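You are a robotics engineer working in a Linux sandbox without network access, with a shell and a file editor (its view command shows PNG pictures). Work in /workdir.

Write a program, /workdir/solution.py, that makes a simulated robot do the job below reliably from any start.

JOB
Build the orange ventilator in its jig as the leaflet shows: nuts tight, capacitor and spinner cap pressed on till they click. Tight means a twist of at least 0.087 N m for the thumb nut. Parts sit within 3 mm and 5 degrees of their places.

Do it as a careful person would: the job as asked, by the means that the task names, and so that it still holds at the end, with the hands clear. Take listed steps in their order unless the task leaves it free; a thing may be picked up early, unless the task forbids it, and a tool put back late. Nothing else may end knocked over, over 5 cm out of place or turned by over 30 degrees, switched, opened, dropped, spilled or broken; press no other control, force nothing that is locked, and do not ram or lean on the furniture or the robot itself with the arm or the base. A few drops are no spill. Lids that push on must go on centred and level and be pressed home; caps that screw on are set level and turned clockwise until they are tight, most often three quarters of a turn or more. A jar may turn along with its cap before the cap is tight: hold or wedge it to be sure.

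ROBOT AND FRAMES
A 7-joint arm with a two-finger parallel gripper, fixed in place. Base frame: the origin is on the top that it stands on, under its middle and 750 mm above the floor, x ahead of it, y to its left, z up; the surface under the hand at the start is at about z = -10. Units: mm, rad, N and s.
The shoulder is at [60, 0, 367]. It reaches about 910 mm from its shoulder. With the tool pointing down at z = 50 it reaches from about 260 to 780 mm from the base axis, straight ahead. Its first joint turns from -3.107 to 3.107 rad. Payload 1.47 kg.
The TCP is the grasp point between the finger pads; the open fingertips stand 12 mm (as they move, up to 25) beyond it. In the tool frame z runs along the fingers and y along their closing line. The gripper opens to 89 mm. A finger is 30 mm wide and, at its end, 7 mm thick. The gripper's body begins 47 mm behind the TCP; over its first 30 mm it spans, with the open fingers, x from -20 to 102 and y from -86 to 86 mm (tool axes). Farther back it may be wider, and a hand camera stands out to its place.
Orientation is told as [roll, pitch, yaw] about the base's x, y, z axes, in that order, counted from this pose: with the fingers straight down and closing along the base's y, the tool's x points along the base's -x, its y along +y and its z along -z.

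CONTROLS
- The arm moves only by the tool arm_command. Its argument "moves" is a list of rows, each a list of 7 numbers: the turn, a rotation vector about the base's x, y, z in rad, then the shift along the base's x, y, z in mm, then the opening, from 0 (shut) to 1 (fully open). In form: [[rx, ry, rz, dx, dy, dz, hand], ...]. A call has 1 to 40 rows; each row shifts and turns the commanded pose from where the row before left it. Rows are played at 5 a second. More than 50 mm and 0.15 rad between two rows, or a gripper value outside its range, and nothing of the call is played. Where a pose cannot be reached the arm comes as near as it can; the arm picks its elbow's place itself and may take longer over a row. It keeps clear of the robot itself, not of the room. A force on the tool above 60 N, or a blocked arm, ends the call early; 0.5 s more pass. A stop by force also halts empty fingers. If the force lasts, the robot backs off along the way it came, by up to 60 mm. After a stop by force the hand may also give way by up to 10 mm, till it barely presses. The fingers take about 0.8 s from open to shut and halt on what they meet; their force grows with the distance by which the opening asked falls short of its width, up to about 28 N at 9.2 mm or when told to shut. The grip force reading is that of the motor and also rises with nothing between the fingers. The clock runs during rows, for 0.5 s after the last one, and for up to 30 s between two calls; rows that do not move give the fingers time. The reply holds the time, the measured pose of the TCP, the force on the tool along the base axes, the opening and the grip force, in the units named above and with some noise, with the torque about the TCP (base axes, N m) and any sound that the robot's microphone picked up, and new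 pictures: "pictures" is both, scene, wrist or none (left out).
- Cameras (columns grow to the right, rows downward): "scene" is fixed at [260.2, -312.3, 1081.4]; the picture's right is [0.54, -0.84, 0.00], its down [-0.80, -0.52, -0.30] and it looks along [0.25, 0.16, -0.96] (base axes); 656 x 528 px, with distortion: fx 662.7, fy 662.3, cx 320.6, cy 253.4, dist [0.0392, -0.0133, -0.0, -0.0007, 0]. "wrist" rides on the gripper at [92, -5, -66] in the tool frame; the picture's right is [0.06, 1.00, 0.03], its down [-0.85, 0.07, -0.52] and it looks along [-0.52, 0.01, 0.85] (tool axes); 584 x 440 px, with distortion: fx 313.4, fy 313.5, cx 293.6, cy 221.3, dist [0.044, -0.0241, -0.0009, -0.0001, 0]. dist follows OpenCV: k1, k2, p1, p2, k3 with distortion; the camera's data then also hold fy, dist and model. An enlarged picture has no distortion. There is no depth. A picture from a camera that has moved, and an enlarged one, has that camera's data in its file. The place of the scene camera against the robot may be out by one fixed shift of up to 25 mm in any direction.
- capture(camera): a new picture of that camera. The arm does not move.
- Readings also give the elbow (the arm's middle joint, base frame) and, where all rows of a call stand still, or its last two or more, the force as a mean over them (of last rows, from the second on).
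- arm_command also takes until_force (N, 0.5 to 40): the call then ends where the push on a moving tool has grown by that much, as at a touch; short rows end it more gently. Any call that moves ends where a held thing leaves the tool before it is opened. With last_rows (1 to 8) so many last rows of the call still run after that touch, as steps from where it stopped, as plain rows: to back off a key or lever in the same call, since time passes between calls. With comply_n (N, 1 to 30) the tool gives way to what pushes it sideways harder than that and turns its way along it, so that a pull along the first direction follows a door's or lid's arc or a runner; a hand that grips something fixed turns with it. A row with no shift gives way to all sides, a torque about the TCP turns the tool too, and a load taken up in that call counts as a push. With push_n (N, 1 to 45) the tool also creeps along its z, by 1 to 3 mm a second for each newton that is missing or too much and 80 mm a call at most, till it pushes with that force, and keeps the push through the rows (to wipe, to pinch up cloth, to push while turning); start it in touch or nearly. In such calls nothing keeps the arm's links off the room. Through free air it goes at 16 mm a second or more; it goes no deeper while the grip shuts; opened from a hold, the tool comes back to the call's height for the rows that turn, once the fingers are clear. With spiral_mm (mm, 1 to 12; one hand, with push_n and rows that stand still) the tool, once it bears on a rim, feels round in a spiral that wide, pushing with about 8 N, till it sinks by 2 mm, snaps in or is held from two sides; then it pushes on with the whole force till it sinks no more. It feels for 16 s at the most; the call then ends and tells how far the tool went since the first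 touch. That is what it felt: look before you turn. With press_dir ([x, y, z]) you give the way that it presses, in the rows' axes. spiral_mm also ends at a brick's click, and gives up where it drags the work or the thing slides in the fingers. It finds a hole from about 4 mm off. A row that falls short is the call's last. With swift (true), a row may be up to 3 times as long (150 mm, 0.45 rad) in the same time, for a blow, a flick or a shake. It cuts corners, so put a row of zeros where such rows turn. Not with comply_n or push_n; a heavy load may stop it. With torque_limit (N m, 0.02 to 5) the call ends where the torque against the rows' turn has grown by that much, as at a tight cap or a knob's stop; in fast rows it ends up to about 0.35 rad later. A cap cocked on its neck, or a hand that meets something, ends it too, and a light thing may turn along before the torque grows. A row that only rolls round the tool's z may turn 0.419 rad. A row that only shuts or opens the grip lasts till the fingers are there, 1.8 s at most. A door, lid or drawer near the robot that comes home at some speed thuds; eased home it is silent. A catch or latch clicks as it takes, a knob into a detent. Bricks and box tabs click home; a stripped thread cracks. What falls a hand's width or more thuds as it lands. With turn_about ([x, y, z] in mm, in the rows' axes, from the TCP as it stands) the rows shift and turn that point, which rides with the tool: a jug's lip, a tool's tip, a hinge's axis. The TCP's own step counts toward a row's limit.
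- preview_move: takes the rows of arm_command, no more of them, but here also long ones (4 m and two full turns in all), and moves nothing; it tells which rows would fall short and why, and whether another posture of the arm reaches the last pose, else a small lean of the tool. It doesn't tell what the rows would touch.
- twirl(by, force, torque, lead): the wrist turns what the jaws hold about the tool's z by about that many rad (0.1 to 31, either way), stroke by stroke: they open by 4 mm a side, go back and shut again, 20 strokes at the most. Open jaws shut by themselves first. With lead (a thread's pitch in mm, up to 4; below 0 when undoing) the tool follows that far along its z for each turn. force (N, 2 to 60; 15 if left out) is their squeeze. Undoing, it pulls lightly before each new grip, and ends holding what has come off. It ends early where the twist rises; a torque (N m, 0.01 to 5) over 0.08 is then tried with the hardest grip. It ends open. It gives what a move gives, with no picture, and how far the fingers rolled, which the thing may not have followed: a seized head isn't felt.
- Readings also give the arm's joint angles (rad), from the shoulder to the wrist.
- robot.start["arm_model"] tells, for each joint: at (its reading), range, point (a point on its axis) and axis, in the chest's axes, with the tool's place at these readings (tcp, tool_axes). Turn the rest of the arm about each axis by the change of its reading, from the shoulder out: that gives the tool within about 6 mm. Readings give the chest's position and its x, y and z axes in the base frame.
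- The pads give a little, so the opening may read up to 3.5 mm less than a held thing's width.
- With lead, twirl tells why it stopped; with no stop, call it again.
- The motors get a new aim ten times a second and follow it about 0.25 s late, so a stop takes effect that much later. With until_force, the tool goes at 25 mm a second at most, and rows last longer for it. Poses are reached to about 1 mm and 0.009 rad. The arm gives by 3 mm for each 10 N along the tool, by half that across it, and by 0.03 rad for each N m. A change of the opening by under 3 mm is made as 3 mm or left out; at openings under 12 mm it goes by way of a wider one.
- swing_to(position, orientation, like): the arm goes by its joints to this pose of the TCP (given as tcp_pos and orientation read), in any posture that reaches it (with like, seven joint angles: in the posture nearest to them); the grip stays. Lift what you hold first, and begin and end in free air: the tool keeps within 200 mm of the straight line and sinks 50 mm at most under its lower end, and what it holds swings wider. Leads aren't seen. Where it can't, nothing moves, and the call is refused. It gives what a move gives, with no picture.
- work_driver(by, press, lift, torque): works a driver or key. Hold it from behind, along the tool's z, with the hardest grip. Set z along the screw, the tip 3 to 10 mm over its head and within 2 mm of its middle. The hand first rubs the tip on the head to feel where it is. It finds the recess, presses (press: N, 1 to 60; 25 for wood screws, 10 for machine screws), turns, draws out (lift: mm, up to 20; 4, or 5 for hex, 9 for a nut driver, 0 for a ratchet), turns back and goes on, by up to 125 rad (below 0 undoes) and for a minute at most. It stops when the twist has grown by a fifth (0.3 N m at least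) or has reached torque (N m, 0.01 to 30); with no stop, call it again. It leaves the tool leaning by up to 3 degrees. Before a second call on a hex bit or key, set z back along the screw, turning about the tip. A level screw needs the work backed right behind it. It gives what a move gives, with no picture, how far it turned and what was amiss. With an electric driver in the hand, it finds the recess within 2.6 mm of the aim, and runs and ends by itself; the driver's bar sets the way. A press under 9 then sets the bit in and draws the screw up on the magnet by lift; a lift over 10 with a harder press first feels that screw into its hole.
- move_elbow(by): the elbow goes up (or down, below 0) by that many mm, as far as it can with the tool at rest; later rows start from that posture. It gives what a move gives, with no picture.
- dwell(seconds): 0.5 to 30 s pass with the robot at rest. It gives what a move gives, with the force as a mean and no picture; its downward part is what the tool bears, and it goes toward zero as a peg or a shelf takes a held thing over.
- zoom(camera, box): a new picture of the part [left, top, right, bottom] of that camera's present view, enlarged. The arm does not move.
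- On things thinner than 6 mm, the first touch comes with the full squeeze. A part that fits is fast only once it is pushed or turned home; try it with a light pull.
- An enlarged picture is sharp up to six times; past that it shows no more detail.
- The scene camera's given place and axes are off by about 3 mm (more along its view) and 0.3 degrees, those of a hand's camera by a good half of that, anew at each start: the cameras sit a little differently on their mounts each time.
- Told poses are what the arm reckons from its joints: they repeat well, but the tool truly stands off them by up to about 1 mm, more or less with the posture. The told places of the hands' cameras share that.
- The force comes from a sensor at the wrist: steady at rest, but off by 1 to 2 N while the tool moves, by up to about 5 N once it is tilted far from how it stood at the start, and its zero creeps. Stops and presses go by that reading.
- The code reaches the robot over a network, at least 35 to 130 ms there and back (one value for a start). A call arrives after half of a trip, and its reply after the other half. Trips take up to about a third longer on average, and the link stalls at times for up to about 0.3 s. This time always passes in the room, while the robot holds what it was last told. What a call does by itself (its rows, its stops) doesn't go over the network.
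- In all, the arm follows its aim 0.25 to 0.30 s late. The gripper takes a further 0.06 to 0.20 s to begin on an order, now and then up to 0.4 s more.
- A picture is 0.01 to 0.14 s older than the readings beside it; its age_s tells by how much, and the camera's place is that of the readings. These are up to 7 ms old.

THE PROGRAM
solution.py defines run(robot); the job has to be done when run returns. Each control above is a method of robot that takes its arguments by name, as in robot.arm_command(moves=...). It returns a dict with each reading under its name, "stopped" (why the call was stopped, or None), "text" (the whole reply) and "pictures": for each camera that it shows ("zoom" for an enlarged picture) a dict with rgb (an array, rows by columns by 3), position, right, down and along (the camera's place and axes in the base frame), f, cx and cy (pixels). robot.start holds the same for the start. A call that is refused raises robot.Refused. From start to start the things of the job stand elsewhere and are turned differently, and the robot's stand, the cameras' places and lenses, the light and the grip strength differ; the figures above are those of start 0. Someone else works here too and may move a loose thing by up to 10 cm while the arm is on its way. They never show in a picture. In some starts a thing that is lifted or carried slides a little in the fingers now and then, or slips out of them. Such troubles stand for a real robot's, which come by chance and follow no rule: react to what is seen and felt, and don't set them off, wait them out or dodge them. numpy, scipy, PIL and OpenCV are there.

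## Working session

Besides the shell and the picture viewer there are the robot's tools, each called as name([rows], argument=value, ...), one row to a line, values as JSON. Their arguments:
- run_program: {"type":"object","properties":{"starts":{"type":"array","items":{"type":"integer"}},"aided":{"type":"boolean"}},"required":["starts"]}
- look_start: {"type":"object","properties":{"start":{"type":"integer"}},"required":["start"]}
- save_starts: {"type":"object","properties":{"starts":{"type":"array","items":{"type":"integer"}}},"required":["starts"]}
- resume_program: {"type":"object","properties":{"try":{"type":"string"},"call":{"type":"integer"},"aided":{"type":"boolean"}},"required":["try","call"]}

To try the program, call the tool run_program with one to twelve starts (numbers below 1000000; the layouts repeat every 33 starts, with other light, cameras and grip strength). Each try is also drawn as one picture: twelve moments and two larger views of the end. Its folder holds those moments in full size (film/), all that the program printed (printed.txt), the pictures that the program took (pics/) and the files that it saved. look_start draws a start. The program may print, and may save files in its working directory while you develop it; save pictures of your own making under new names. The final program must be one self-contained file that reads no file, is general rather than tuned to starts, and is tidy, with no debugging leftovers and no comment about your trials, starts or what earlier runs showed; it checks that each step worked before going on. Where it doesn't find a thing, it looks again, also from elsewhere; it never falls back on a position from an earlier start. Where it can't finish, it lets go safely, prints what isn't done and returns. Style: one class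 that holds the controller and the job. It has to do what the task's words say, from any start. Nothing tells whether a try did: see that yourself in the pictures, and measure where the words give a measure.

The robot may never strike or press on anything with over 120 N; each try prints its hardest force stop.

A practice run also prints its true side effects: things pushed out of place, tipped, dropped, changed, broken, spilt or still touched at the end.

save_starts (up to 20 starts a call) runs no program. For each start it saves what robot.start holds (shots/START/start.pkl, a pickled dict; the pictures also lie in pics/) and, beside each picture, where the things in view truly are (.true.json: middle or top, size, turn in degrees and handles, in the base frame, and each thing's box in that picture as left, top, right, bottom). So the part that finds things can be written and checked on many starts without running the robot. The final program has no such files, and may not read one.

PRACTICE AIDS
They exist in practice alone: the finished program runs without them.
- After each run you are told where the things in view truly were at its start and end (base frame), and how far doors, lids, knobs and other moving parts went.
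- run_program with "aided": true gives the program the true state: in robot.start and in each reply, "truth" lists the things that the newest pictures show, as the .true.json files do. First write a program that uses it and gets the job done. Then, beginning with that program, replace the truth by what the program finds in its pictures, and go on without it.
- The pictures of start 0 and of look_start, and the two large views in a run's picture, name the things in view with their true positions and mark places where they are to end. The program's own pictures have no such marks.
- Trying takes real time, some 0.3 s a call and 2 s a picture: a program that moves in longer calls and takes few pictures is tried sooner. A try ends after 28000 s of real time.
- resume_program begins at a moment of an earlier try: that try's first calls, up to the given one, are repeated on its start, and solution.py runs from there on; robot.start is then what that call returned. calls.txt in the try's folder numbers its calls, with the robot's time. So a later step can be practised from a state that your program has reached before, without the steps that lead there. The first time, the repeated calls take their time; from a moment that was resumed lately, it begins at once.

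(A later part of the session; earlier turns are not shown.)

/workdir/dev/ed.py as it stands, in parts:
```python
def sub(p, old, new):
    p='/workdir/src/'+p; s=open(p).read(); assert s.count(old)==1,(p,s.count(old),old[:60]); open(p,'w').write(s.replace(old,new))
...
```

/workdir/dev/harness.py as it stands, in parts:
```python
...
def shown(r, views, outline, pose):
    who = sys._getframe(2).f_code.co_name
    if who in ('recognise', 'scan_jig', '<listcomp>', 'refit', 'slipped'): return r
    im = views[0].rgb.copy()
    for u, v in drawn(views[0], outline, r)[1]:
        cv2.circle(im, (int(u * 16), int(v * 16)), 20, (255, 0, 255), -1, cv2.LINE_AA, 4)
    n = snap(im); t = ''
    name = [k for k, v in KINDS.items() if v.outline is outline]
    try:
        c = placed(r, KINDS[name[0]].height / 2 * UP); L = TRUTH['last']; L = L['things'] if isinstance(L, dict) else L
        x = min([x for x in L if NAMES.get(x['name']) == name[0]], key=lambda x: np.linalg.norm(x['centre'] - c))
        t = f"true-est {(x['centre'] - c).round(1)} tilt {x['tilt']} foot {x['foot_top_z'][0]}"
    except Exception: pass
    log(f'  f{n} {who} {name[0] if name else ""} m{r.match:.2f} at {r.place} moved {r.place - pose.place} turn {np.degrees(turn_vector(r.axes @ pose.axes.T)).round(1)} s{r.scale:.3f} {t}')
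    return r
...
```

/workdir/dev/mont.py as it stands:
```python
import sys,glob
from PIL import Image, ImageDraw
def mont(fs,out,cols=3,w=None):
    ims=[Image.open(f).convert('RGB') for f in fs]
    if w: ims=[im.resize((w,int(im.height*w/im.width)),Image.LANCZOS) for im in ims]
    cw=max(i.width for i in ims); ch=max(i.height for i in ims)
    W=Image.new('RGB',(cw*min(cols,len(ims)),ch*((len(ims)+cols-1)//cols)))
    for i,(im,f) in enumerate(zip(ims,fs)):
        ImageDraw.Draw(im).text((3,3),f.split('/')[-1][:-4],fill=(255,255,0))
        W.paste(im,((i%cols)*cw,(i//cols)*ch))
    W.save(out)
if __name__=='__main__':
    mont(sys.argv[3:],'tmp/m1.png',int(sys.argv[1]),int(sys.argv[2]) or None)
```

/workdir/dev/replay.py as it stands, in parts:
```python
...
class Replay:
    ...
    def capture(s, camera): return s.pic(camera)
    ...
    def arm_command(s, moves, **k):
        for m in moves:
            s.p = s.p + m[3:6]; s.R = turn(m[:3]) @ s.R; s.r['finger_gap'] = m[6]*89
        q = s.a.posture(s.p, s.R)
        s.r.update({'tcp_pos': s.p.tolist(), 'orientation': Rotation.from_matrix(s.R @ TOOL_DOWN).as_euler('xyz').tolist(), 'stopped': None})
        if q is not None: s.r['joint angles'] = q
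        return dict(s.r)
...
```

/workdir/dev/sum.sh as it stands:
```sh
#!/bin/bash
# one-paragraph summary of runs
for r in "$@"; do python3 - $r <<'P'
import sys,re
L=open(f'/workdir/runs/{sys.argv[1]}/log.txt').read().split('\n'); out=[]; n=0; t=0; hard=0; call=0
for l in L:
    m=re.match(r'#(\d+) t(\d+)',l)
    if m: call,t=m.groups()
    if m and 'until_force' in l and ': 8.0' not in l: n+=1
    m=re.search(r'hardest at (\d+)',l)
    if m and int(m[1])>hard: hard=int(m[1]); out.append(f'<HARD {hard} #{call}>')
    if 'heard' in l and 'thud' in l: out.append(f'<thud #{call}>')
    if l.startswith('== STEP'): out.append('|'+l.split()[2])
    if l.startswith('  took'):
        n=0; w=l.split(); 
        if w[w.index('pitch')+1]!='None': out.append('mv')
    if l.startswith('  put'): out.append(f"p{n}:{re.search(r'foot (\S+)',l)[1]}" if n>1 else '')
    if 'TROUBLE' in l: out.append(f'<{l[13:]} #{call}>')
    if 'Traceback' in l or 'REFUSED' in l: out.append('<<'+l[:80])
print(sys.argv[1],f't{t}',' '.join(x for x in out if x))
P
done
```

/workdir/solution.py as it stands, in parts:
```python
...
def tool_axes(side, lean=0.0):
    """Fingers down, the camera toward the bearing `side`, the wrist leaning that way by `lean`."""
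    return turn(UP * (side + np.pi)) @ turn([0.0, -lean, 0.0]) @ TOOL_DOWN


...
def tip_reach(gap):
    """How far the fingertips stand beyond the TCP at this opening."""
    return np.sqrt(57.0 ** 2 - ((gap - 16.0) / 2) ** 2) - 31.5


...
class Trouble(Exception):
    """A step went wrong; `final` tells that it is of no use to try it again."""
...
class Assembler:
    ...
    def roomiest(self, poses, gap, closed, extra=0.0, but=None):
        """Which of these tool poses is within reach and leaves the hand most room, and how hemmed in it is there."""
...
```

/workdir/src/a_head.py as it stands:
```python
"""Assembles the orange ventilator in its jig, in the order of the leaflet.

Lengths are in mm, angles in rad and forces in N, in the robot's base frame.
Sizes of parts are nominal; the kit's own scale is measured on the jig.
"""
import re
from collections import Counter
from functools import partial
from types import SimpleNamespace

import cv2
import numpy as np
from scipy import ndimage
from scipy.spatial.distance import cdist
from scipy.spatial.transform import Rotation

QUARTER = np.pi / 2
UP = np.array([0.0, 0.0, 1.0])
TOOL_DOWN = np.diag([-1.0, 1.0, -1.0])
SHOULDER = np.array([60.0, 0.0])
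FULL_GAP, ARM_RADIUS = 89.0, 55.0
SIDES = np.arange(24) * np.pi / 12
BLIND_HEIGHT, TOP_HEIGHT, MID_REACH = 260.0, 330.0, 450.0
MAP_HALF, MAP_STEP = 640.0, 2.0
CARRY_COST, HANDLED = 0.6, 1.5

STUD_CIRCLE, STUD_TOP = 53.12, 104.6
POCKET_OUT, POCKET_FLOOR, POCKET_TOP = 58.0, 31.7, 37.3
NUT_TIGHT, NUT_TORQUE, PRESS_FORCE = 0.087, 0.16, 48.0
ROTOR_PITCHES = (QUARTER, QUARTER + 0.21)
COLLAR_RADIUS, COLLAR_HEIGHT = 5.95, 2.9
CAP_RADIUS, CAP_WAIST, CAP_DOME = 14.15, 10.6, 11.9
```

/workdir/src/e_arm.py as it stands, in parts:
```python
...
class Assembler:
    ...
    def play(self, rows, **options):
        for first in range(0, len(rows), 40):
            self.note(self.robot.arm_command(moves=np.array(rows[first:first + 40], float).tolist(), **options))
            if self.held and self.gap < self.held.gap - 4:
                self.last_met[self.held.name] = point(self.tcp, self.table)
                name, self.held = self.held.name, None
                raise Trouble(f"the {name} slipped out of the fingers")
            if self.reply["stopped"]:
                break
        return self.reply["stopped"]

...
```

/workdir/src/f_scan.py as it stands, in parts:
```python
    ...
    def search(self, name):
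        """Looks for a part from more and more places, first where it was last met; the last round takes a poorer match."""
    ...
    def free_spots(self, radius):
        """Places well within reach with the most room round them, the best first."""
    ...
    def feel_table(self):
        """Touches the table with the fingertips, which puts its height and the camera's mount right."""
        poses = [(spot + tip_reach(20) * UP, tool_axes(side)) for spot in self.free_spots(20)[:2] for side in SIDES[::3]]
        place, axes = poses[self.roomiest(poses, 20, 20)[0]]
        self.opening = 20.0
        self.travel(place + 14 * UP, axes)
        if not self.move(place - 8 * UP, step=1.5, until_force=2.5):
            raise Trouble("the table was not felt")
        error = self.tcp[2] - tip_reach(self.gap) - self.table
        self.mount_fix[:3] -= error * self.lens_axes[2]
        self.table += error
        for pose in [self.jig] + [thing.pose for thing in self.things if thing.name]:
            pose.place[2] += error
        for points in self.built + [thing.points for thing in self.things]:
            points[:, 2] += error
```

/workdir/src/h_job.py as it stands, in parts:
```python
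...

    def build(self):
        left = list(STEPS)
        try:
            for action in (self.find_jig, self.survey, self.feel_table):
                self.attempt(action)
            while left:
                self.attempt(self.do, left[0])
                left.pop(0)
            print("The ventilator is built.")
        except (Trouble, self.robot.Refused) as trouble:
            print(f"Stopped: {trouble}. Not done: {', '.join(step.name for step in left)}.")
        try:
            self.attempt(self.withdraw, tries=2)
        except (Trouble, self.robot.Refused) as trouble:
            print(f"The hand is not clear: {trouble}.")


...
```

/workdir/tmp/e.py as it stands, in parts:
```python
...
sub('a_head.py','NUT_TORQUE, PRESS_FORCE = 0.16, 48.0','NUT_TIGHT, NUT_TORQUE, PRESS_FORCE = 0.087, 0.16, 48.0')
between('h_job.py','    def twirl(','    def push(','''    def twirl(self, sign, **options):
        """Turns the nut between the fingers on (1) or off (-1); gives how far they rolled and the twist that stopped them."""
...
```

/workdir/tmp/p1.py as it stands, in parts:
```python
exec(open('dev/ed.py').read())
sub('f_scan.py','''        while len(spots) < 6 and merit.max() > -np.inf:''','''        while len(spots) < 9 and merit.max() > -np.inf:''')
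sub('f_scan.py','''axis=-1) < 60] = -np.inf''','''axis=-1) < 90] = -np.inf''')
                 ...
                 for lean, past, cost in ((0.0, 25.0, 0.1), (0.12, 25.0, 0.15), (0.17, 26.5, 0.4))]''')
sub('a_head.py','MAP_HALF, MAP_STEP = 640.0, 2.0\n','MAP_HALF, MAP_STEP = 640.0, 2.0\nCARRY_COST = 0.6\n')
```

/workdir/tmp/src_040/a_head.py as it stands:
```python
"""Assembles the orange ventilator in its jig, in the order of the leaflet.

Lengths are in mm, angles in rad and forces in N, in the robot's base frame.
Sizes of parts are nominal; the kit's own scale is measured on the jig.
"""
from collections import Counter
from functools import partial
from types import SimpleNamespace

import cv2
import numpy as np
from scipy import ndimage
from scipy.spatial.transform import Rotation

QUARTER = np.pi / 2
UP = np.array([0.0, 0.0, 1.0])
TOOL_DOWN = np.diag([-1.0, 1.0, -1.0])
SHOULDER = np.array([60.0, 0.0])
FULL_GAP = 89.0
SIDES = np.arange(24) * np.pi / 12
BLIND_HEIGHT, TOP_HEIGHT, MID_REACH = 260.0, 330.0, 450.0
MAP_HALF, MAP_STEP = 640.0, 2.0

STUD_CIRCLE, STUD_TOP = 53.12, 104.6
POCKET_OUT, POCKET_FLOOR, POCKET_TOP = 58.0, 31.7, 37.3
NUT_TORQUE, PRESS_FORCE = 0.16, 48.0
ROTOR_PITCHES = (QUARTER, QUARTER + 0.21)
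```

```bash
cd /workdir && dev/sum.sh $(cd runs; ls -d 050_*) | sed -e 's/ mv//g' -e 's/\( |[0-9]*\)* |\([0-9]*\)/ |\2/g' -e 's/ out of the fingers//g' | cut -c1-260; grep -h "twirl" runs/050_start36/log.txt | head -2 | cut -c1-520; for r in runs/050_*; do echo -n "$r: "; grep -c "rose to the torque" $r/log.txt | tr '\n' ' '; grep -oE "heard: [a-z, ]*" $r/log.txt | sort | uniq -c | tr '\n' ' '; grep -oE "at about [0-9.]+ N m" $r/log.txt | tr '\n' ' '; echo; done; ls tmp | grep -i leaf; ls runs | head -5
```

```text
050_start0 t1561 |6 <the fingers did not close on the front shell #262> |6 p2:49.7 |10 <<#374 swing_to REFUSED it found no way there; nothing moved |11 p6:97.2 |16
050_start36 t1486 |2 <the stator slipped #154> |3 p2:22.3 |6 p2:49.9 |16
050_start37 t1361 |2 p2:29.0 |3 p3:22.4 |6 p2:50.3 |8 p2:83.5 |16
050_start39 t1806 |1 <the bush slipped #127> |6 p2:50.6 |9 <the grommet slipped #355> |14 <thud #581> <the nut slipped #581> |16
050_start40 t1504 |1 <the fingers did not close on the bush #147> |6 p2:50.0 |9 <<#376 swing_to REFUSED it found no way there; nothing moved p2:83.4 |12 <<#453 swing_to REFUSED it found no way there; nothing moved |16
050_start42 t1619 |0 <thud #113> <the capacitor slipped #113> |1 <the bush is not where it was #160> |6 p2:50.1 |7 p2:83.1 |14 p2:97.5 |16 <<#554 swing_to REFUSED it found no way there; nothing moved
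050_start43 t1714 |2 <the stator slipped #169> |11 <the nut is not where it was #420> |12 <the nut slipped #464> |16
050_start44 t1483 |2 p2:30.2 |6 p2:50.1 |16
050_start46 t1569 |0 <the fingers did not close on the capacitor #70> |6 p10:49.4 |7 p5:82.6 |8 p5:82.8 |10 p10:83.1 |14 p2:96.5 |16
050_start47 t1511 |6 p2:50.2 |16
#404 t675 twirl0 {'by': 31, 'force': 15, 'lead': 0.7, 'torque': 0.16} p[528.6, -157.3, 120.5] e[-0.2,-0.3,-2.4] r[-8,5,2957] F[-0.6, 0.1, -0.1] gap26.1 gf0.1 q3=-0.8 fingers rolled: 19.024 | strokes: 7
#405 t744 twirl0 {'by': 31, 'force': 15, 'lead': 0.7, 'torque': 0.16} p[527.9, -157.2, 118.8] e[-0.7,0.1,-1.7] r[-4,-1,-17] F[-1.0, 0.0, 0.1] gap26.1 gf0.2 q3=-0.8 fingers rolled: 18.85 | strokes: 7
runs/050_start0: 4       2 heard: snap 
runs/050_start36: 4       2 heard: snap 
runs/050_start37: 4       1 heard: snap       1 heard: snap  
runs/050_start39: 4       2 heard: snap       1 heard: thud  
runs/050_start40: 4       2 heard: snap 
runs/050_start42: 4       2 heard: snap       1 heard: thud  
runs/050_start43: 4       2 heard: snap 
runs/050_start44: 4       2 heard: snap 
runs/050_start46: 3       2 heard: snap at about 0.14 N m 
runs/050_start47: 4       1 heard: snap       1 heard: snap  
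002_start3
003_start3
004_start3
005_start3
006_start0
```

```bash
cd /workdir && sed -n '/== STEP 6 /,/== STEP 12/p' runs/050_start46/log.txt | grep -E "check_load|sight_seat|  put|took" | sed -e 's/  */ /g' -e 's/true-est/T/' -e 's/ turn \[ *-\?0\. -\?0\. -\?0\. *\]//' -e 's/ s[01]\.[0-9]*//' | cut -c1-150; grep -E "twirl" runs/050_start46/log.txt | grep "at about" | cut -c150-600
```

```text
 took front shell off -135 lean 0.00 tips 33.8 pitch None gap 29.2 held [-0.23 0.14 59.36]
 f39 check_load front shell m0.65 at [ 545.59 -167.43 155.03] moved [-0.32 0.1 -1.2 ] turn [ 0.4 0.4 -1.6] T [ 0.3 -0.4 0.9] tilt 0 foot 156.0
 f40 sight_seat m0.58 at [ 544.68 -167.53 -8.86] moved [-0.68 0.31 0. ] turn [0. 0. 0.1] 
 f41 check_load front shell m0.63 at [ 545.43 -166.63 69.11] moved [0.03 0.23 0.58] turn [0.1 0.1 1.3] T [ 0.5 -0.3 0.9] tilt 0 foot 70.0
 f42 check_load front shell m0.61 at [ 544.96 -167.6 42.13] moved [-0.21 0.21 -0.08] turn [0.3 0.3 0.6] T [ 1.1 -0.4 0.9] tilt 0 foot 43.0
 put front shell foot 49.4 (home 50.4) aside [ 0.28 -0.07]
 took grommet off -150 lean 0.12 tips 1.5 pitch -0.0 gap 14.4 held [-9.3 -0.19 30.05]
 f45 check_load grommet m0.61 at [450.3 207.75 8.67] moved [-0.15 -0.1 -0.22] T [-0.3 0.3 0.5] tilt 1 foot 9.0
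 took grommet off -60 lean 0.00 tips 1.5 pitch None gap 14.4 held [-0.2 0.15 26.96]
 f48 check_load grommet m0.55 at [ 541. -223.8 117.36] moved [-0.11 -0.1 -0.38] turn [-0.1 -0.1 -0. ] T [ 0. -0.2 0.9] tilt 0 foot 118.0
 f49 sight_seat m0.79 at [ 544.79 -167.69 -8.86] moved [ 0.11 -0.15 0. ] 
 f50 check_load grommet m0.62 at [ 542.62 -221.9 96.4 ] moved [0.07 0.08 0.14] T [ 0.4 -0.1 0.8] tilt 0 foot 97.0
 put grommet foot 82.6 (home 82.6) aside [-0.77 -0.42]
 took grommet off -135 lean 0.12 tips 1.5 pitch -0.0 gap 14.0 held [-9.46 0.22 29.59]
 f53 check_load grommet m0.66 at [449.43 208.98 9.4 ] moved [-0.06 0.13 0.19] turn [ 0. -0.1 -0. ] T [-0.4 0. -0.2] tilt 0 foot 9.0
 took grommet off -120 lean 0.00 tips 1.5 pitch None gap 14.4 held [-1.08 0.16 27.26]
 f56 check_load grommet m0.66 at [ 598.69 -171.24 117.39] moved [-0. -0.05 -0.35] turn [ 0. -0.1 -0. ] T [0.3 0.2 0.9] tilt 0 foot 118.0
 f57 sight_seat m0.71 at [ 544.49 -168.24 -8.86] moved [-0.3 -0.55 0. ] 
 f58 check_load grommet m0.67 at [ 599.55 -171.54 96.52] moved [ 0.06 -0.1 0.23] T [0.5 0.5 0.7] tilt 0 foot 97.0
 put grommet foot 82.8 (home 82.6) aside [-0.83 -0.37]
 took grommet off 150 lean 0.00 tips 1.5 pitch None gap 14.4 held [-0. -0.31 27.46]
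 f61 check_load grommet m0.61 at [ 546.89 -113.71 117.17] moved [-0.15 -0.15 -0.27] T [ 0.1 -0.3 1. ] tilt 0 foot 118.0
 f62 sight_seat m0.75 at [ 544.79 -168.5 -8.86] moved [ 0.3 -0.26 0. ] 
 put grommet foot 82.6 (home 82.6) aside [-0.65 -0.25]
 took grommet off -90 lean 0.12 tips 1.5 pitch -0.0 gap 14.4 held [-10.62 0.1 29.83]
 f65 check_load grommet m0.79 at [449.86 208.81 8.46] moved [ 0.06 -0.05 -0.02] turn [ 0.1 -0.2 -0. ] T [ 0.1 0.2 -0.2] tilt 0 foot 8.0
 took grommet off -90 lean 0.00 tips 1.5 pitch None gap 14.4 held [-0.25 0.03 27.06]
 f68 check_load grommet m0.73 at [ 489.31 -165.93 116.89] moved [-0.1 -0.09 0.05] turn [-0.1 -0.1 -0. ] T [-0.3 -0.1 0.3] tilt 0 foot 117.0
 f69 sight_seat m0.79 at [ 544.91 -168.28 -8.86] moved [0.12 0.22 0. ] 
 f70 check_load grommet m0.69 at [ 490.76 -165.31 96.53] moved [ 0.05 0.03 -0.15] turn [-0.1 -0.1 -0. ] T [0.3 0.3 0.7] tilt 0 foot 97.0
 put grommet foot 83.1 (home 82.6) aside [-1.3 0.41]
 took nut off -120 lean 0.00 tips 3.5 pitch None gap 17.3 held [-0.9 -0.22 28.76]
 f74 check_load nut m0.72 at [ 542.36 -223.07 117.93] moved [-0.03 -0.09 0.59] T [-0.4 0.1 -0.2] tilt 0 foot 118.0
 f75 sight_seat m0.71 at [ 543.65 -167.7 -8.86] moved [-1.26 0.58 0. ] 
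 put nut foot 96.8 (home 98.2) aside [-0.62 0.43]
.6 gf0.0 q3=-0.6 fingers rolled: 11.275 | strokes: 6 | stopped: it turns too hard, or the strokes slip, at about 0.14 N m
```

```bash
cd /workdir && sed -n '/  f69 /,/  put/p;/  f40 /,/  put/p' runs/050_start46/log.txt | grep "^#" | sed -e "s/{'until_force': [0-9.]*}/U/" -e 's/ gap.*//' -e 's/ r\[[^]]*\]//' -e 's/ t[0-9]* arm_//' -e 's/, /,/g' | grep -E "U|c[3-9] " | paste - - 
```

```text
#291c4  p[544.7,-167.4,202.5] e[-0.2,-0.1,0.1] F[-0.1,0.0,-0.7]	#292c40 U p[545.3,-167.9,129.3] e[0.4,-0.6,30.7] F[-0.1,0.1,0.7]
#294c15 U p[545.6,-166.8,129.1] e[0.7,0.5,30.5] F[-0.3,0.0,0.8]	#297c15 U p[545.2,-167.9,128.7] e[0.4,0.5,30.7] F[-1.4,0.8,0.8]
#299c15 U p[545.2,-166.4,114.1] e[-0.2,0.1,16.1] F[-0.2,0.0,-0.8]	#301c9 U p[544.8,-167.1,115.6] e[1.3,0.5,17.6] F[-0.4,-0.2,0.3]
#303c9 U p[544.9,-167.6,115.1] e[-1.0,0.6,17.1] F[-1.5,0.5,-0.2]	#305c10 U p[545.1,-166.5,115.9] e[0.8,-0.6,17.9] F[-0.8,-2.3,0.9]
#307c10 U p[544.9,-167.5,115.8] e[0.9,1.4,17.8] F[-0.5,-0.7,0.9]	#309c10 U p[545.4,-166.6,114.8] e[-1.1,0.2,16.8] F[-1.7,0.1,1.4]
#311c9 U p[544.9,-167.5,102.2] e[2.0,-0.8,4.2] F[-1.6,0.7,5.6]	#465c4  p[490.8,-164.9,130.5] e[0.3,0.7,0.3] F[0.0,-0.5,0.5]
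#466c14 U p[490.4,-166.4,124.3] e[-0.1,-0.8,26.1] F[-0.1,-0.3,0.9]	#468c13 U p[491.0,-165.4,123.7] e[0.5,0.2,25.5] F[-0.1,-0.4,0.5]
#471c13 U p[490.5,-166.7,124.2] e[-0.1,0.0,25.8] F[0.0,-0.2,0.6]	#473c13 U p[491.1,-164.6,124.1] e[-0.1,0.2,25.7] F[-0.1,-0.7,0.6]
#475c13 U p[489.7,-166.0,123.3] e[0.5,-0.1,24.9] F[0.4,-0.2,0.4]	#477c13 U p[493.1,-166.7,125.4] e[1.4,-0.2,27.0] F[-0.1,-0.3,0.9]
#479c14 U p[490.1,-163.8,123.9] e[0.0,0.4,25.5] F[0.1,-0.5,0.7]	#481c13 U p[490.8,-168.2,125.2] e[1.1,-1.0,26.8] F[-0.1,-0.4,0.7]
#483c14 U p[492.0,-164.7,124.6] e[-0.2,0.4,26.2] F[-0.2,-0.4,0.7]	#485c13 U p[489.2,-165.3,104.1] e[0.5,-0.3,5.7] F[0.1,-0.5,1.0]
```

```bash
cd /workdir && python3 - <<'E'
exec(open('/workdir/dev/ed.py').read())
sub('f_scan.py','''        poses = [(spot + tip_reach(20) * UP, tool_axes(side)) for spot in self.free_spots(20)[:2] for side in SIDES[::3]]
        place, axes = poses[self.roomiest(poses, 20, 20)[0]]
''','''        poses = [(spot + tip_reach(20) * UP, tool_axes(side)) for spot in self.free_spots(20)[:2] for side in SIDES[::3]]
        index = self.roomiest(poses, 20, 20)[0]
        if index is None:
            raise Trouble("there is no room to touch the table", final=True)
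        place, axes = poses[index]
''')
sub('h_job.py','''    def build(self):
        left''','''    def build(self):
        """Does the steps in their order; whatever stops them, the hand lets go safely and what is left is told."""
        left''')
sub('h_job.py','''        except (Trouble, self.robot.Refused) as trouble:
            print(f"Stopped''','''        except Exception as trouble:
            print(f"Stopped''')
sub('a_head.py','CARRY_COST, HANDLED = 0.6, 1.5\n','''CARRY_COST = 0.6  # what it costs to move a part before it is taken, where a touch of the hand costs 1
HANDLED = 1.5  # the match given to a part that the hand has set down itself
''')
E
dev/build.sh && python3 - <<'E'
import ast,re
s=open('/workdir/solution.py').read(); t=ast.parse(s)
names=[n.name for n in ast.walk(t) if isinstance(n,ast.FunctionDef)]+[x.id for n in t.body if isinstance(n,ast.Assign) for g in n.targets for x in ast.walk(g) if isinstance(x,ast.Name)]
print('unused',[n for n in set(names) if len(re.findall(r'\b'+n+r'\b',s))<2], 'dups',[n for n in set(names) if names.count(n)>1])
attrs={n.attr for n in ast.walk(t) if isinstance(n,ast.Attribute) and isinstance(n.ctx,ast.Store)}; loads={n.attr for n in ast.walk(t) if isinstance(n,ast.Attribute) and isinstance(n.ctx,ast.Load)}
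print('never read',attrs-loads)
for f in ast.walk(t):
    if isinstance(f,ast.FunctionDef):
        st={n.id for n in ast.walk(f) if isinstance(n,ast.Name) and isinstance(n.ctx,ast.Store)}|{a.arg for a in f.args.args}; ld={n.id for n in ast.walk(f) if isinstance(n,ast.Name) and isinstance(n.ctx,ast.Load)}
        if st-ld-{'_','self'}: print(f.name,st-ld-{'_','self'})
print(len(s.split('\n')),max(map(len,s.split('\n'))))
E
grep -nE "truth|open\(|pickle|print\(|start [0-9]|trial|earlier" solution.py; cp solution.py tmp/final_v1.py
```

```text
unused [] dups ['outline', '__init__']
never read set()
seat_outline {'eye'}
shell_outline {'eye'}
hub_outline {'eye'}
1747 132
1719:                print(f"Trying again: {trouble}.")
1736:            print("The ventilator is built.")
1738:            print(f"Stopped: {trouble}. Not done: {', '.join(step.name for step in left)}.")
1742:            print(f"The hand is not clear: {trouble}.")
```

run_program(starts=[20,21,22,23,24,25])

```text
start 20: the program ran to its end; ended at 1618 s after 560 calls; force stops 0; side effects: none; picture: runs/051_start20/film.png
truly, at the start (base frame, mm): bronze bush middle [306.0, -125.0, -2.0], turned -3.0 degrees; bronze bush middle [665.0, -340.0, -2.0], turned -97.0 degrees; wound stator middle [368.0, -3.0, 10.0], turned -9.0 degrees; motor rotor middle [435.0, -207.0, 52.0], turned -165.0 degrees; nylon spacer middle [515.0, -309.0, -3.0], turned -97.0 degrees; front shell middle [525.0, 65.0, 15.0], turned -32.0 degrees; black grommet middle [724.0, -60.0, -4.0], turned 59.0 degrees; black grommet middle [455.0, -67.0, -4.0], turned -150.0 degrees; black grommet middle [538.0, -273.0, -4.0], turned -137.0 degrees; black grommet middle [457.0, 136.0, -4.0], turned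 -71.0 degrees; fan impeller middle [783.0, -258.0, 2.0], turned -14.0 degrees; thumb nut middle [573.0, -386.0, -3.0], turned -77.0 degrees; thumb nut middle [543.0, -227.0, -3.0], turned 59.0 degrees; thumb nut middle [427.0, -112.0, -3.0], turned 22.0 degrees; thumb nut middle [249.0, 56.0, -3.0], turned 19.0 degrees; run capacitor middle [492.0, 249.0, 0.0], turned -76.0 degrees
truly, at the end (base frame, mm): motor rotor middle [574.0, -91.0, 75.0], turned -144.0 degrees; front shell middle [574.0, -91.0, 66.0], turned -39.0 degrees; black grommet middle [568.0, -37.0, 81.0], turned 20.0 degrees; black grommet middle [520.0, -97.0, 81.0], turned -155.0 degrees; fan impeller middle [579.0, -96.0, 116.0], turned 14.0 degrees; thumb nut middle [519.0, -97.0, 92.0], turned 24.0 degrees; thumb nut middle [568.0, -37.0, 93.0], turned 20.0 degrees; run capacitor middle [536.0, -137.0, 37.0], turned 141.0 degrees; spinner cap middle [574.0, -91.0, 139.0], turned -26.0 degrees; rear shell middle [567.0, -99.0, 50.0], turned -39.0 degrees; leaflet middle [757.0, 138.0, 131.0], turned -38.0 degrees; ring choke middle [837.0, -354.0, -1.0], turned -44.0 degrees
The ventilator is built.

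start 21: the program ran to its end; ended at 1554 s after 587 calls; force stops 0; side effects: none; picture: runs/051_start21/film.png
truly, at the start (base frame, mm): bronze bush middle [436.0, -220.0, 5.0], turned -20.0 degrees; bronze bush middle [565.0, 70.0, 5.0], turned -52.0 degrees; wound stator middle [374.0, 49.0, 16.0], turned -161.0 degrees; motor rotor middle [158.0, 190.0, 58.0], turned -15.0 degrees; nylon spacer middle [432.0, 220.0, 4.0], turned -135.0 degrees; front shell middle [478.0, 127.0, 22.0], turned -40.0 degrees; black grommet middle [297.0, -112.0, 3.0], turned -48.0 degrees; black grommet middle [453.0, -181.0, 3.0], turned -146.0 degrees; black grommet middle [589.0, -56.0, 3.0], turned -143.0 degrees; black grommet middle [444.0, -355.0, 3.0], turned 49.0 degrees; fan impeller middle [668.0, -120.0, 9.0], turned -56.0 degrees; thumb nut middle [543.0, -211.0, 4.0], turned -118.0 degrees; thumb nut middle [604.0, 20.0, 4.0], turned -10.0 degrees; thumb nut middle [745.0, -254.0, 4.0], turned -140.0 degrees; thumb nut middle [478.0, -274.0, 4.0], turned 150.0 degrees; run capacitor middle [244.0, 212.0, 7.0], turned 17.0 degrees
truly, at the end (base frame, mm): wound stator middle [473.0, -46.0, 45.0], turned -119.0 degrees; motor rotor middle [473.0, -45.0, 81.0], turned 162.0 degrees; front shell middle [474.0, -45.0, 72.0], turned -47.0 degrees; black grommet middle [420.0, -43.0, 87.0], turned -66.0 degrees; fan impeller middle [468.0, -49.0, 121.0], turned -91.0 degrees; thumb nut middle [419.0, -43.0, 98.0], turned -80.0 degrees; thumb nut middle [526.0, -47.0, 98.0], turned 33.0 degrees; thumb nut middle [475.0, 8.0, 98.0], turned -118.0 degrees; run capacitor middle [430.0, -84.0, 43.0], turned 133.0 degrees; spinner cap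 middle [473.0, -45.0, 143.0], turned 158.0 degrees; rear shell middle [465.0, -52.0, 56.0], turned -47.0 degrees; leaflet middle [694.0, 160.0, 129.0], turned -47.0 degrees
The ventilator is built.

start 22: the program ran to its end; ended at 1511 s after 592 calls; force stops 0; side effects: none; picture: runs/051_start22/film.png
truly, at the start (base frame, mm): bronze bush middle [712.0, -435.0, 0.0], turned -58.0 degrees; bronze bush middle [409.0, -319.0, 0.0], turned -46.0 degrees; wound stator middle [341.0, -76.0, 11.0], turned 48.0 degrees; motor rotor middle [284.0, -22.0, 52.0], turned -136.0 degrees; nylon spacer middle [514.0, -259.0, -1.0], turned -101.0 degrees; front shell middle [514.0, 50.0, 16.0], turned -28.0 degrees; black grommet middle [638.0, -381.0, -2.0], turned 89.0 degrees; black grommet middle [548.0, -399.0, -2.0], turned 24.0 degrees; black grommet middle [409.0, -243.0, -2.0], turned -63.0 degrees; black grommet middle [415.0, -27.0, -2.0], turned 129.0 degrees; fan impeller middle [727.0, -299.0, 3.0], turned 25.0 degrees; thumb nut middle [182.0, -232.0, -1.0], turned -169.0 degrees; thumb nut middle [693.0, -128.0, -1.0], turned 61.0 degrees; thumb nut middle [585.0, -281.0, -1.0], turned -101.0 degrees; thumb nut middle [442.0, -337.0, -1.0], turned -166.0 degrees; run capacitor middle [588.0, -64.0, 2.0], turned -78.0 degrees
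truly, at the end (base frame, mm): wound stator middle [534.0, -156.0, 39.0], turned 105.0 degrees; motor rotor middle [534.0, -156.0, 74.0], turned -155.0 degrees; front shell middle [534.0, -156.0, 65.0], turned -47.0 degrees; black grommet middle [533.0, -208.0, 79.0], turned 66.0 degrees; fan impeller middle [534.0, -162.0, 133.0], turned -37.0 degrees; thumb nut middle [533.0, -208.0, 90.0], turned -158.0 degrees; run capacitor middle [493.0, -195.0, 37.0], turned 133.0 degrees; spinner cap middle [424.0, -319.0, 4.0], turned 168.0 degrees; rear shell middle [527.0, -163.0, 50.0], turned -47.0 degrees; leaflet middle [733.0, 50.0, 116.0], turned -48.0 degrees; ring choke middle [787.0, -415.0, 0.0], turned -62.0 degrees
Trying again: the bush slipped out of the fingers.
Trying again: the nut slipped out of the fingers.
Stopped: the impeller does not go down to its seat. Not done: impeller, cap.

start 23: the program ran to its end; ended at 1622 s after 586 calls; force stops 0; side effects: none; picture: runs/051_start23/film.png
truly, at the start (base frame, mm): bronze bush middle [684.0, 478.0, -2.0], turned -52.0 degrees; bronze bush middle [606.0, 371.0, -2.0], turned 175.0 degrees; wound stator middle [296.0, 90.0, 10.0], turned -141.0 degrees; motor rotor middle [244.0, -9.0, 54.0], turned -43.0 degrees; nylon spacer middle [724.0, 254.0, -3.0], turned 165.0 degrees; front shell middle [224.0, 276.0, 16.0], turned 62.0 degrees; black grommet middle [640.0, 550.0, -4.0], turned -158.0 degrees; black grommet middle [552.0, 330.0, -4.0], turned -127.0 degrees; black grommet middle [630.0, 243.0, -4.0], turned -69.0 degrees; black grommet middle [558.0, 394.0, -4.0], turned -163.0 degrees; fan impeller middle [509.0, 543.0, 2.0], turned 61.0 degrees; thumb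 nut middle [504.0, 115.0, -2.0], turned -97.0 degrees; thumb nut middle [589.0, 228.0, -2.0], turned 155.0 degrees; thumb nut middle [505.0, 186.0, -2.0], turned -126.0 degrees; thumb nut middle [350.0, 40.0, -2.0], turned 51.0 degrees; run capacitor middle [597.0, 278.0, 0.0], turned 13.0 degrees
truly, at the end (base frame, mm): wound stator middle [427.0, 320.0, 40.0], turned 162.0 degrees; motor rotor middle [427.0, 320.0, 77.0], turned -8.0 degrees; front shell middle [427.0, 320.0, 68.0], turned 49.0 degrees; black grommet middle [430.0, 264.0, 83.0], turned -140.0 degrees; black grommet middle [481.0, 323.0, 83.0], turned -123.0 degrees; black grommet middle [371.0, 316.0, 83.0], turned -96.0 degrees; black grommet middle [423.0, 374.0, 83.0], turned -110.0 degrees; fan impeller middle [429.0, 326.0, 119.0], turned 130.0 degrees; thumb nut middle [423.0, 375.0, 95.0], turned 99.0 degrees; thumb nut middle [371.0, 316.0, 95.0], turned -161.0 degrees; thumb nut middle [430.0, 264.0, 95.0], turned -11.0 degrees; run capacitor middle [472.0, 280.0, 38.0], turned -131.0 degrees; spinner cap middle [427.0, 320.0, 142.0], turned -144.0 degrees; rear shell middle [434.0, 312.0, 52.0], turned 49.0 degrees; leaflet middle [183.0, 493.0, 123.0], turned 50.0 degrees; ring choke middle [689.0, 562.0, -2.0], turned 20.0 degrees
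The ventilator is built.

start 24: the program ran to its end; ended at 562 s after 405 calls; force stops 0; side effects: wm rotor on the floor; picture: runs/051_start24/film.png
truly, at the start (base frame, mm): bronze bush middle [523.0, 324.0, 1.0], turned -52.0 degrees; bronze bush middle [528.0, 401.0, 1.0], turned 78.0 degrees; wound stator middle [540.0, 251.0, 12.0], turned -53.0 degrees; motor rotor middle [749.0, 426.0, 15.0], turned 139.0 degrees; nylon spacer middle [251.0, 10.0, 0.0], turned -90.0 degrees; front shell middle [663.0, 205.0, 18.0], turned -133.0 degrees; black grommet middle [612.0, 102.0, -1.0], turned -50.0 degrees; black grommet middle [254.0, 204.0, -1.0], turned -68.0 degrees; black grommet middle [428.0, 241.0, -1.0], turned 120.0 degrees; black grommet middle [409.0, 215.0, -1.0], turned -113.0 degrees; fan impeller middle [381.0, -27.0, 5.0], turned -2.0 degrees; thumb nut middle [583.0, 351.0, 1.0], turned -21.0 degrees; thumb nut middle [424.0, 335.0, 1.0], turned -118.0 degrees; thumb nut middle [382.0, 286.0, 1.0], turned -151.0 degrees; thumb nut middle [285.0, 253.0, 1.0], turned -48.0 degrees; run capacitor middle [613.0, 380.0, 3.0], turned 146.0 degrees
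truly, at the end (base frame, mm): bronze bush middle [485.0, 152.0, 22.0], turned -167.0 degrees; bronze bush middle [528.0, 401.0, 1.0], turned 78.0 degrees; wound stator middle [485.0, 153.0, 41.0], turned -123.0 degrees; motor rotor middle [-651.0, 978.0, -725.0], turned -24.0 degrees; front shell middle [663.0, 205.0, 18.0], turned -133.0 degrees; black grommet middle [612.0, 102.0, -1.0], turned -50.0 degrees; black grommet middle [254.0, 204.0, -1.0], turned -68.0 degrees; black grommet middle [428.0, 241.0, -1.0], turned 120.0 degrees; black grommet middle [409.0, 215.0, -1.0], turned -113.0 degrees; fan impeller middle [381.0, -27.0, 5.0], turned -2.0 degrees; thumb nut middle [583.0, 351.0, 1.0], turned -21.0 degrees; thumb nut middle [424.0, 335.0, 1.0], turned -118.0 degrees; thumb nut middle [382.0, 286.0, 1.0], turned -151.0 degrees; thumb nut middle [285.0, 253.0, 1.0], turned -48.0 degrees; run capacitor middle [440.0, 189.0, 39.0], turned 50.0 degrees; spinner cap middle [550.0, 3.0, 6.0], turned -61.0 degrees
Trying again: the capacitor slipped out of the fingers.
Trying again: the rotor slipped out of the fingers.
Stopped: no rotor was found. Not done: rotor, spacer, bush, front shell, grommet, grommet, grommet, grommet, nut, nut, nut, nut, impeller, cap.

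start 25: the program ran to its end; ended at 1536 s after 599 calls; force stops 0; side effects: none; picture: runs/051_start25/film.png
truly, at the start (base frame, mm): bronze bush middle [664.0, -92.0, 0.0], turned -92.0 degrees; bronze bush middle [220.0, -59.0, 0.0], turned -143.0 degrees; wound stator middle [333.0, -69.0, 12.0], turned -53.0 degrees; motor rotor middle [315.0, 143.0, 55.0], turned -55.0 degrees; nylon spacer middle [490.0, -293.0, -1.0], turned 165.0 degrees; front shell middle [498.0, 14.0, 17.0], turned -46.0 degrees; black grommet middle [626.0, -61.0, -2.0], turned 24.0 degrees; black grommet middle [694.0, -457.0, -2.0], turned -34.0 degrees; black grommet middle [564.0, -59.0, -2.0], turned 36.0 degrees; black grommet middle [412.0, -415.0, -2.0], turned -97.0 degrees; fan impeller middle [695.0, -268.0, 4.0], turned -54.0 degrees; thumb nut middle [599.0, -118.0, -1.0], turned 120.0 degrees; thumb nut middle [582.0, -346.0, -1.0], turned -5.0 degrees; thumb nut middle [604.0, -475.0, -1.0], turned -40.0 degrees; thumb nut middle [408.0, -334.0, -1.0], turned 74.0 degrees; run capacitor middle [244.0, -181.0, 2.0], turned -68.0 degrees
truly, at the end (base frame, mm): wound stator middle [501.0, -157.0, 41.0], turned 7.0 degrees; motor rotor middle [501.0, -157.0, 78.0], turned -99.0 degrees; front shell middle [501.0, -156.0, 69.0], turned -43.0 degrees; black grommet middle [502.0, -211.0, 84.0], turned -9.0 degrees; fan impeller middle [498.0, -163.0, 120.0], turned -58.0 degrees; thumb nut middle [502.0, -211.0, 96.0], turned -43.0 degrees; thumb nut middle [555.0, -155.0, 96.0], turned 122.0 degrees; run capacitor middle [459.0, -200.0, 39.0], turned 137.0 degrees; spinner cap middle [501.0, -157.0, 143.0], turned 24.0 degrees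; rear shell middle [493.0, -164.0, 53.0], turned -43.0 degrees; leaflet middle [701.0, 49.0, 116.0], turned -42.0 degrees; ring choke middle [784.0, -397.0, 0.0], turned 6.0 degrees
The ventilator is built.
```

```bash
cd /workdir && tail -32 runs/051_start22/calls.txt | cut -c1-170; ls runs/051_start22/pics | grep png | tail -8
```

```text
560 1466.1 s zoom
561 1468.2 s arm_command
562 1469.8 s arm_command
563 1471.6 s arm_command
564 1471.7 s zoom
565 1472.8 s arm_command
566 1474.0 s arm_command
567 1477.8 s arm_command
568 1478.8 s arm_command
569 1480.9 s swing_to
570 1482.7 s arm_command
571 1482.8 s zoom
572 1483.0 s zoom
573 1484.5 s arm_command
574 1486.4 s arm_command
575 1487.2 s arm_command
576 1489.0 s arm_command
577 1489.0 s zoom
578 1490.2 s arm_command
579 1491.9 s arm_command
580 1494.1 s arm_command
581 1494.2 s zoom
582 1495.4 s arm_command
583 1496.6 s arm_command
584 1497.5 s arm_command
585 1499.2 s arm_command
586 1500.2 s arm_command
587 1502.7 s arm_command
588 1507.0 s arm_command
589 1508.4 s arm_command
590 1509.7 s arm_command
591 1511.3 s arm_command
606_zoom.png
616_wrist.png
619_zoom.png
624_zoom.png
631_zoom.png
632_zoom.png
637_zoom.png
641_zoom.png
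```

```bash
cd /workdir && python3 dev/mont.py 4 375 $(ls runs/051_start22/pics/*.png | tail -7) $(ls runs/051_start22/film/* | tail -1); grep -n "left the tool\|thud" runs/051_start24/calls.txt | cut -c1-200
```

```text
(no output)
```

View /workdir/tmp/m1.png

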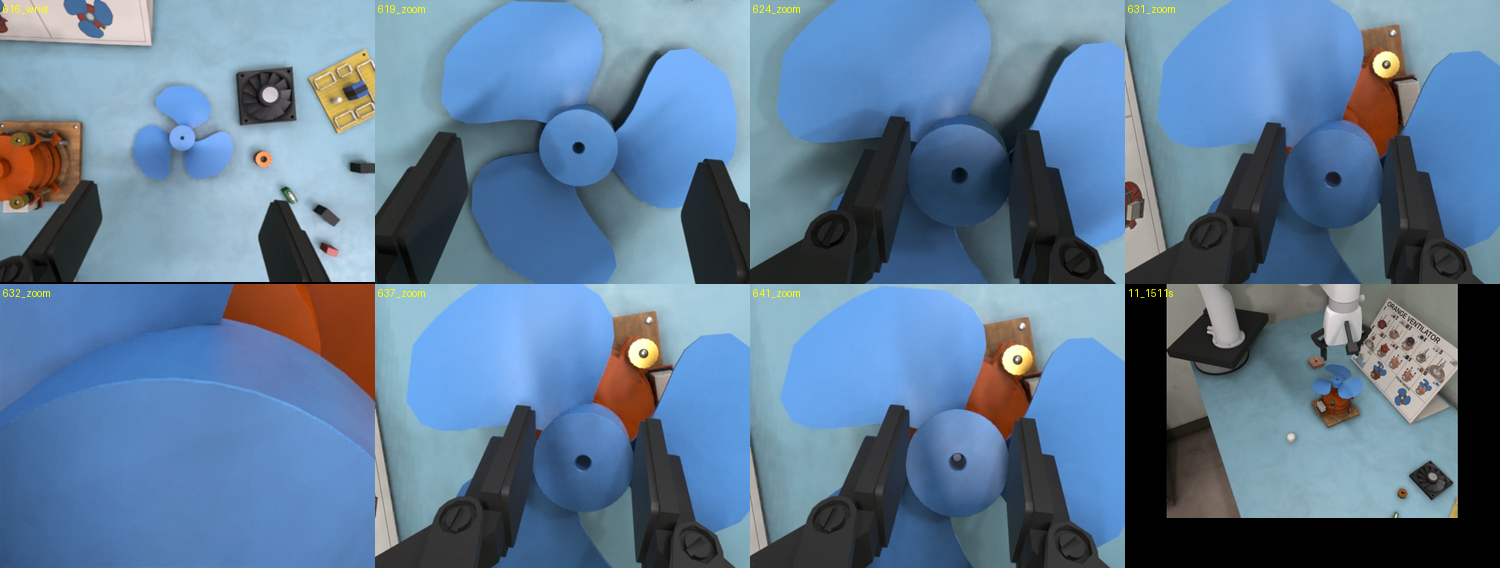

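```bash
cd /workdir && sed -n 1,60p dev/harness.py | cut -c1-220; grep -n "def prepare" -A14 dev/harness.py | cut -c1-200; grep -n "def peek" -A6 dev/harness.py | cut -c1-200
```

```text
# ================= dev harness
import pickle, traceback, os, re, sys
np.set_printoptions(precision=2, suppress=True, linewidth=200)
LOG = open('log.txt', 'w')
def log(*a):
    print(*a, file=LOG, flush=True)
CUR = []
TRUTH = {}
NAMES = {'bronze bush': 'bush', 'wound stator': 'stator', 'motor rotor': 'rotor', 'nylon spacer': 'spacer', 'front shell': 'front shell', 'black grommet': 'grommet', 'fan impeller': 'impeller', 'thumb nut': 'nut', 'run c
_note = Assembler.note
def note(self, reply):
    CUR[:] = [self]; return _note(self, reply)
Assembler.note = note
def err(r):
    if not CUR: return ''
    a = CUR[0]; ax = Rotation.from_euler('xyz', r['orientation']).as_matrix() @ TOOL_DOWN
    return f" e{(r['tcp_pos'] - a.aim).round(1).tolist()} r{(turn_vector(ax @ a.aim_axes.T) * 1e3).round().astype(int).tolist()}".replace(', ', ',')
class Counting:
    def __init__(s, robot, n=0, chest=None):
        s._r, s.n, s.start, s.Refused = robot, n, robot.start, robot.Refused
    def __getattr__(s, name):
        f = getattr(s._r, name)
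        def call(**k):
            s.n += 1
            try:
                r = f(**k)
            except s._r.Refused as e:
                log(f'#{s.n} {name} REFUSED', str(e)[:200]); raise
            if name in ('zoom', 'capture'): TRUTH['last'] = r.get('truth')
            elif name == 'preview_move': log(f'#{s.n} preview', r['text'][-130:])
            else:
                extra = [l for l in r['text'].split('\n') if not re.match(r'(time|tcp_pos|orientation|wrist_force|ft_torque|finger_gap|grip_force|joint angles|elbow|chest|joints allow|mean force|truth)', l)]
                o = {a: b for a, b in k.items() if a not in ('moves', 'position', 'orientation', 'like', 'press_dir')}
                log(f"#{s.n} t{r['time']:.0f} {name[:5]}{len(k.get('moves', []))} {o or ''} p{r['tcp_pos']}{err(r)} F{r['wrist_force']} gap{r['finger_gap']} gf{r['grip_force']} q3={r['joint angles'][2]:.1f}", ' | '.join(
            return r
        return call
_fit = fit
FITS = [0]
def snap(rgb, w=420):
    FITS[0] += 1
    cv2.imwrite(f'f{FITS[0]:03d}.jpg', cv2.resize(rgb, (w, rgb.shape[0] * w // rgb.shape[1]), interpolation=cv2.INTER_AREA)[..., ::-1]); return FITS[0]
_refit, _slipped = refit, slipped
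def refit(view, outline, pose, *a, **k):
    return shown(_refit(view, outline, pose, *a, **k), [view], outline, pose)
def slipped(view, name, pose, *a, **k):
    return shown(_slipped(view, name, pose, *a, **k), [view], KINDS[name].outline, pose)
def fit(views, outline, pose, *a, **k):
    return shown(_fit(views, outline, pose, *a, **k), views, outline, pose)
def shown(r, views, outline, pose):
    who = sys._getframe(2).f_code.co_name
    if who in ('recognise', 'scan_jig', '<listcomp>', 'refit', 'slipped'): return r
    im = views[0].rgb.copy()
    for u, v in drawn(views[0], outline, r)[1]:
        cv2.circle(im, (int(u * 16), int(v * 16)), 20, (255, 0, 255), -1, cv2.LINE_AA, 4)
    n = snap(im); t = ''
    name = [k for k, v in KINDS.items() if v.outline is outline]
    try:
        c = placed(r, KINDS[name[0]].height / 2 * UP); L = TRUTH['last']; L = L['things'] if isinstance(L, dict) else L
112:def prepare(robot):
113-    a = Assembler(Counting(robot)); a.attempt(a.find_jig); a.attempt(a.survey); a.attempt(a.feel_table); save_state(a, 0); return a
114-def seen_seated(a, step):
115-    part = KINDS[step.name]
116-    if step.name in ('impeller', 'front shell'): return
117-    pose = a.seated(step, step.home - step.travel, 0)
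118-    fit([a.view_of(part.outline, pose, 8)], part.outline, pose, freedom(across=0.5, up=3))
119-def steps(a, which):
120-    for k in which:
121-        a.attempt(a.do, STEPS[k]); seen_seated(a, STEPS[k]); save_state(a, k + 1)
122-traced('scan_jig', lambda a, r, n: '  scan_jig ' + str([(((t.pose.place - a.jig.place) @ a.jig.axes).round(), round(t.pose.match, 2), round(pitch_of(t.pose.axes))) for t in a.named(n)]))
109:def peek(a, z=60, side=2, half=75):
110-    a.opening = 89; a.look_at(a.jig.place + z * UP, 230, bearing(a.jig.place[:2] - SHOULDER) + side); v = a.close_up(a.jig.place + z * UP, half)
111-    log('  peek f%d' % snap(v.rgb, 600)); return v
112-def prepare(robot):
113-    a = Assembler(Counting(robot)); a.attempt(a.find_jig); a.attempt(a.survey); a.attempt(a.feel_table); save_state(a, 0); return a
114-def seen_seated(a, step):
115-    part = KINDS[step.name]
```

```bash
cd /workdir && for r in runs/04[159]_* runs/050_*; do sed -n '/== STEP 15 /,/== STEP 16/p' $r/log.txt | python3 -c "
import sys,re
o=[]
for l in sys.stdin:
    m=re.search(r\"until_force': (6.0|20.0|40.0)\} p\[[^,]*, [^,]*, ([^]]*)\] e\[[^,]*,[^,]*,([^]]*)\].* F(\[[^]]*\])\",l)
    if m: o.append(f'{m[1][:-2]}N:{m[3]}')
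    m=re.search(r'took impeller off (\S+) lean (\S+)',l)
    if m: o.append(m[1]+'/'+m[2])
    m=re.search(r'check_load impeller.*tilt (\d+)',l)
    if m: o.append('t'+m[1])
if o: print('$r'[5:].replace('_start',':'),' '.join(o),end=' | ')"; done
```

```text
041:13 -152/-0.45 t0 6N:5.0 t0 | 041:14 -157/-0.65 t0 6N:5.8 t1 | 045:10 -37/-0.65 t1 6N:29.7 20N:8.4 t1 40N:15.3 | 045:11 148/0.45 t0 6N:5.6 t0 | 045:15 83/-0.65 t0 6N:5.6 t1 | 045:16 -157/-0.65 t0 6N:28.2 20N:9.6 t1 40N:14.9 | 045:17 -37/-0.65 t0 6N:4.9 t1 | 049:17 -37/-0.65 t0 6N:4.4 t1 | 049:19 -157/-0.65 t0 6N:4.7 t1 | 049:35 83/-0.65 t0 6N:5.5 t0 | 049:8 -37/-0.65 t0 6N:4.8 t0 | 049:9 -157/-0.65 83/-0.65 t1 6N:5.0 t0 | 050:0 -157/-0.65 t0 6N:5.6 t1 | 050:36 -157/-0.65 t0 6N:5.1 t1 | 050:37 -157/-0.65 t0 6N:4.6 t0 | 050:39 -37/-0.65 t0 6N:5.0 t0 | 050:40 -157/-0.65 t0 6N:5.2 t0 | 050:42 -157/-0.65 t0 6N:5.0 t1 | 050:43 -37/-0.65 t0 6N:4.8 t1 | 050:44 -37/-0.65 t0 6N:4.6 t1 | 050:46 -152/-0.45 t1 6N:3.6 t0 | 050:47 -157/-0.65 t0 6N:5.3 t0 | 
```

```bash
cd /workdir && cat > dev/raw.py <<'E'
import numpy as np, cv2
from scipy.spatial.transform import Rotation
np.set_printoptions(precision=1, suppress=True)
class R:
    def __init__(s, robot):
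        s.robot, s.r, s.k = robot, robot.start, 0; s.show('start')
    @property
    def axes(s): return Rotation.from_euler('xyz', s.r['orientation']).as_matrix() @ np.diag([-1., 1, -1])
    @property
    def p(s): return np.array(s.r['tcp_pos'])
    def show(s, t):
        r = s.r; print(t, r['tcp_pos'], 'F', r['wrist_force'], 'T', r['ft_torque'], 'gap', r['finger_gap'], (r['stopped'] or '')[:20])
    def go(s, d=(0, 0, 0), n=1, hand=0., rot=(0, 0, 0), rest=0, quiet=False, **k):
        s.r = s.robot.arm_command(moves=[[*(np.array(rot, float) / n).tolist(), *(np.array(d, float) / n).tolist(), hand / 89]] * n + [[0] * 6 + [hand / 89]] * rest, **k)
        if not quiet: s.show(f'go {np.array(d, float)}')
    def truth(s, names=('fan impeller', 'motor rotor', 'front shell')):
        seen = {}
        for cam in ('scene', 'wrist'):
            r = s.robot.capture(camera=cam); L = r['truth']; L = L['things'] if isinstance(L, dict) else L
            for x in L:
                if x['name'] in names: seen[x['name']] = (x['centre'], x.get('tilt'), x['foot_top_z'])
        print('  ', seen)
E
cat dev/raw.py - > solution.py <<'E'
def run(robot):
    a = R(robot); a.truth(); print(a.axes.round(2).tolist())
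    a.go(rest=2)
    a.go(hand=50, rest=2); a.truth()
    a.go((0, 0, 40), 4, hand=50); a.truth()
    z = a.axes[:, 2]; v = np.cross(z, [0, 0, -1]); v *= np.arccos(-z[2]) / np.linalg.norm(v)
    a.go(np.array([534, -156, 195]) - a.p, 6, hand=14, rot=v, rest=2)
    for i in range(2): a.go((0, 0, -30), 20, hand=14, until_force=8.); a.go(hand=14, rest=2)
    for i in range(7): a.go((0, 0, -2), 1, hand=14, rest=2)
    a.truth()
E
```

```text
(no output)
```

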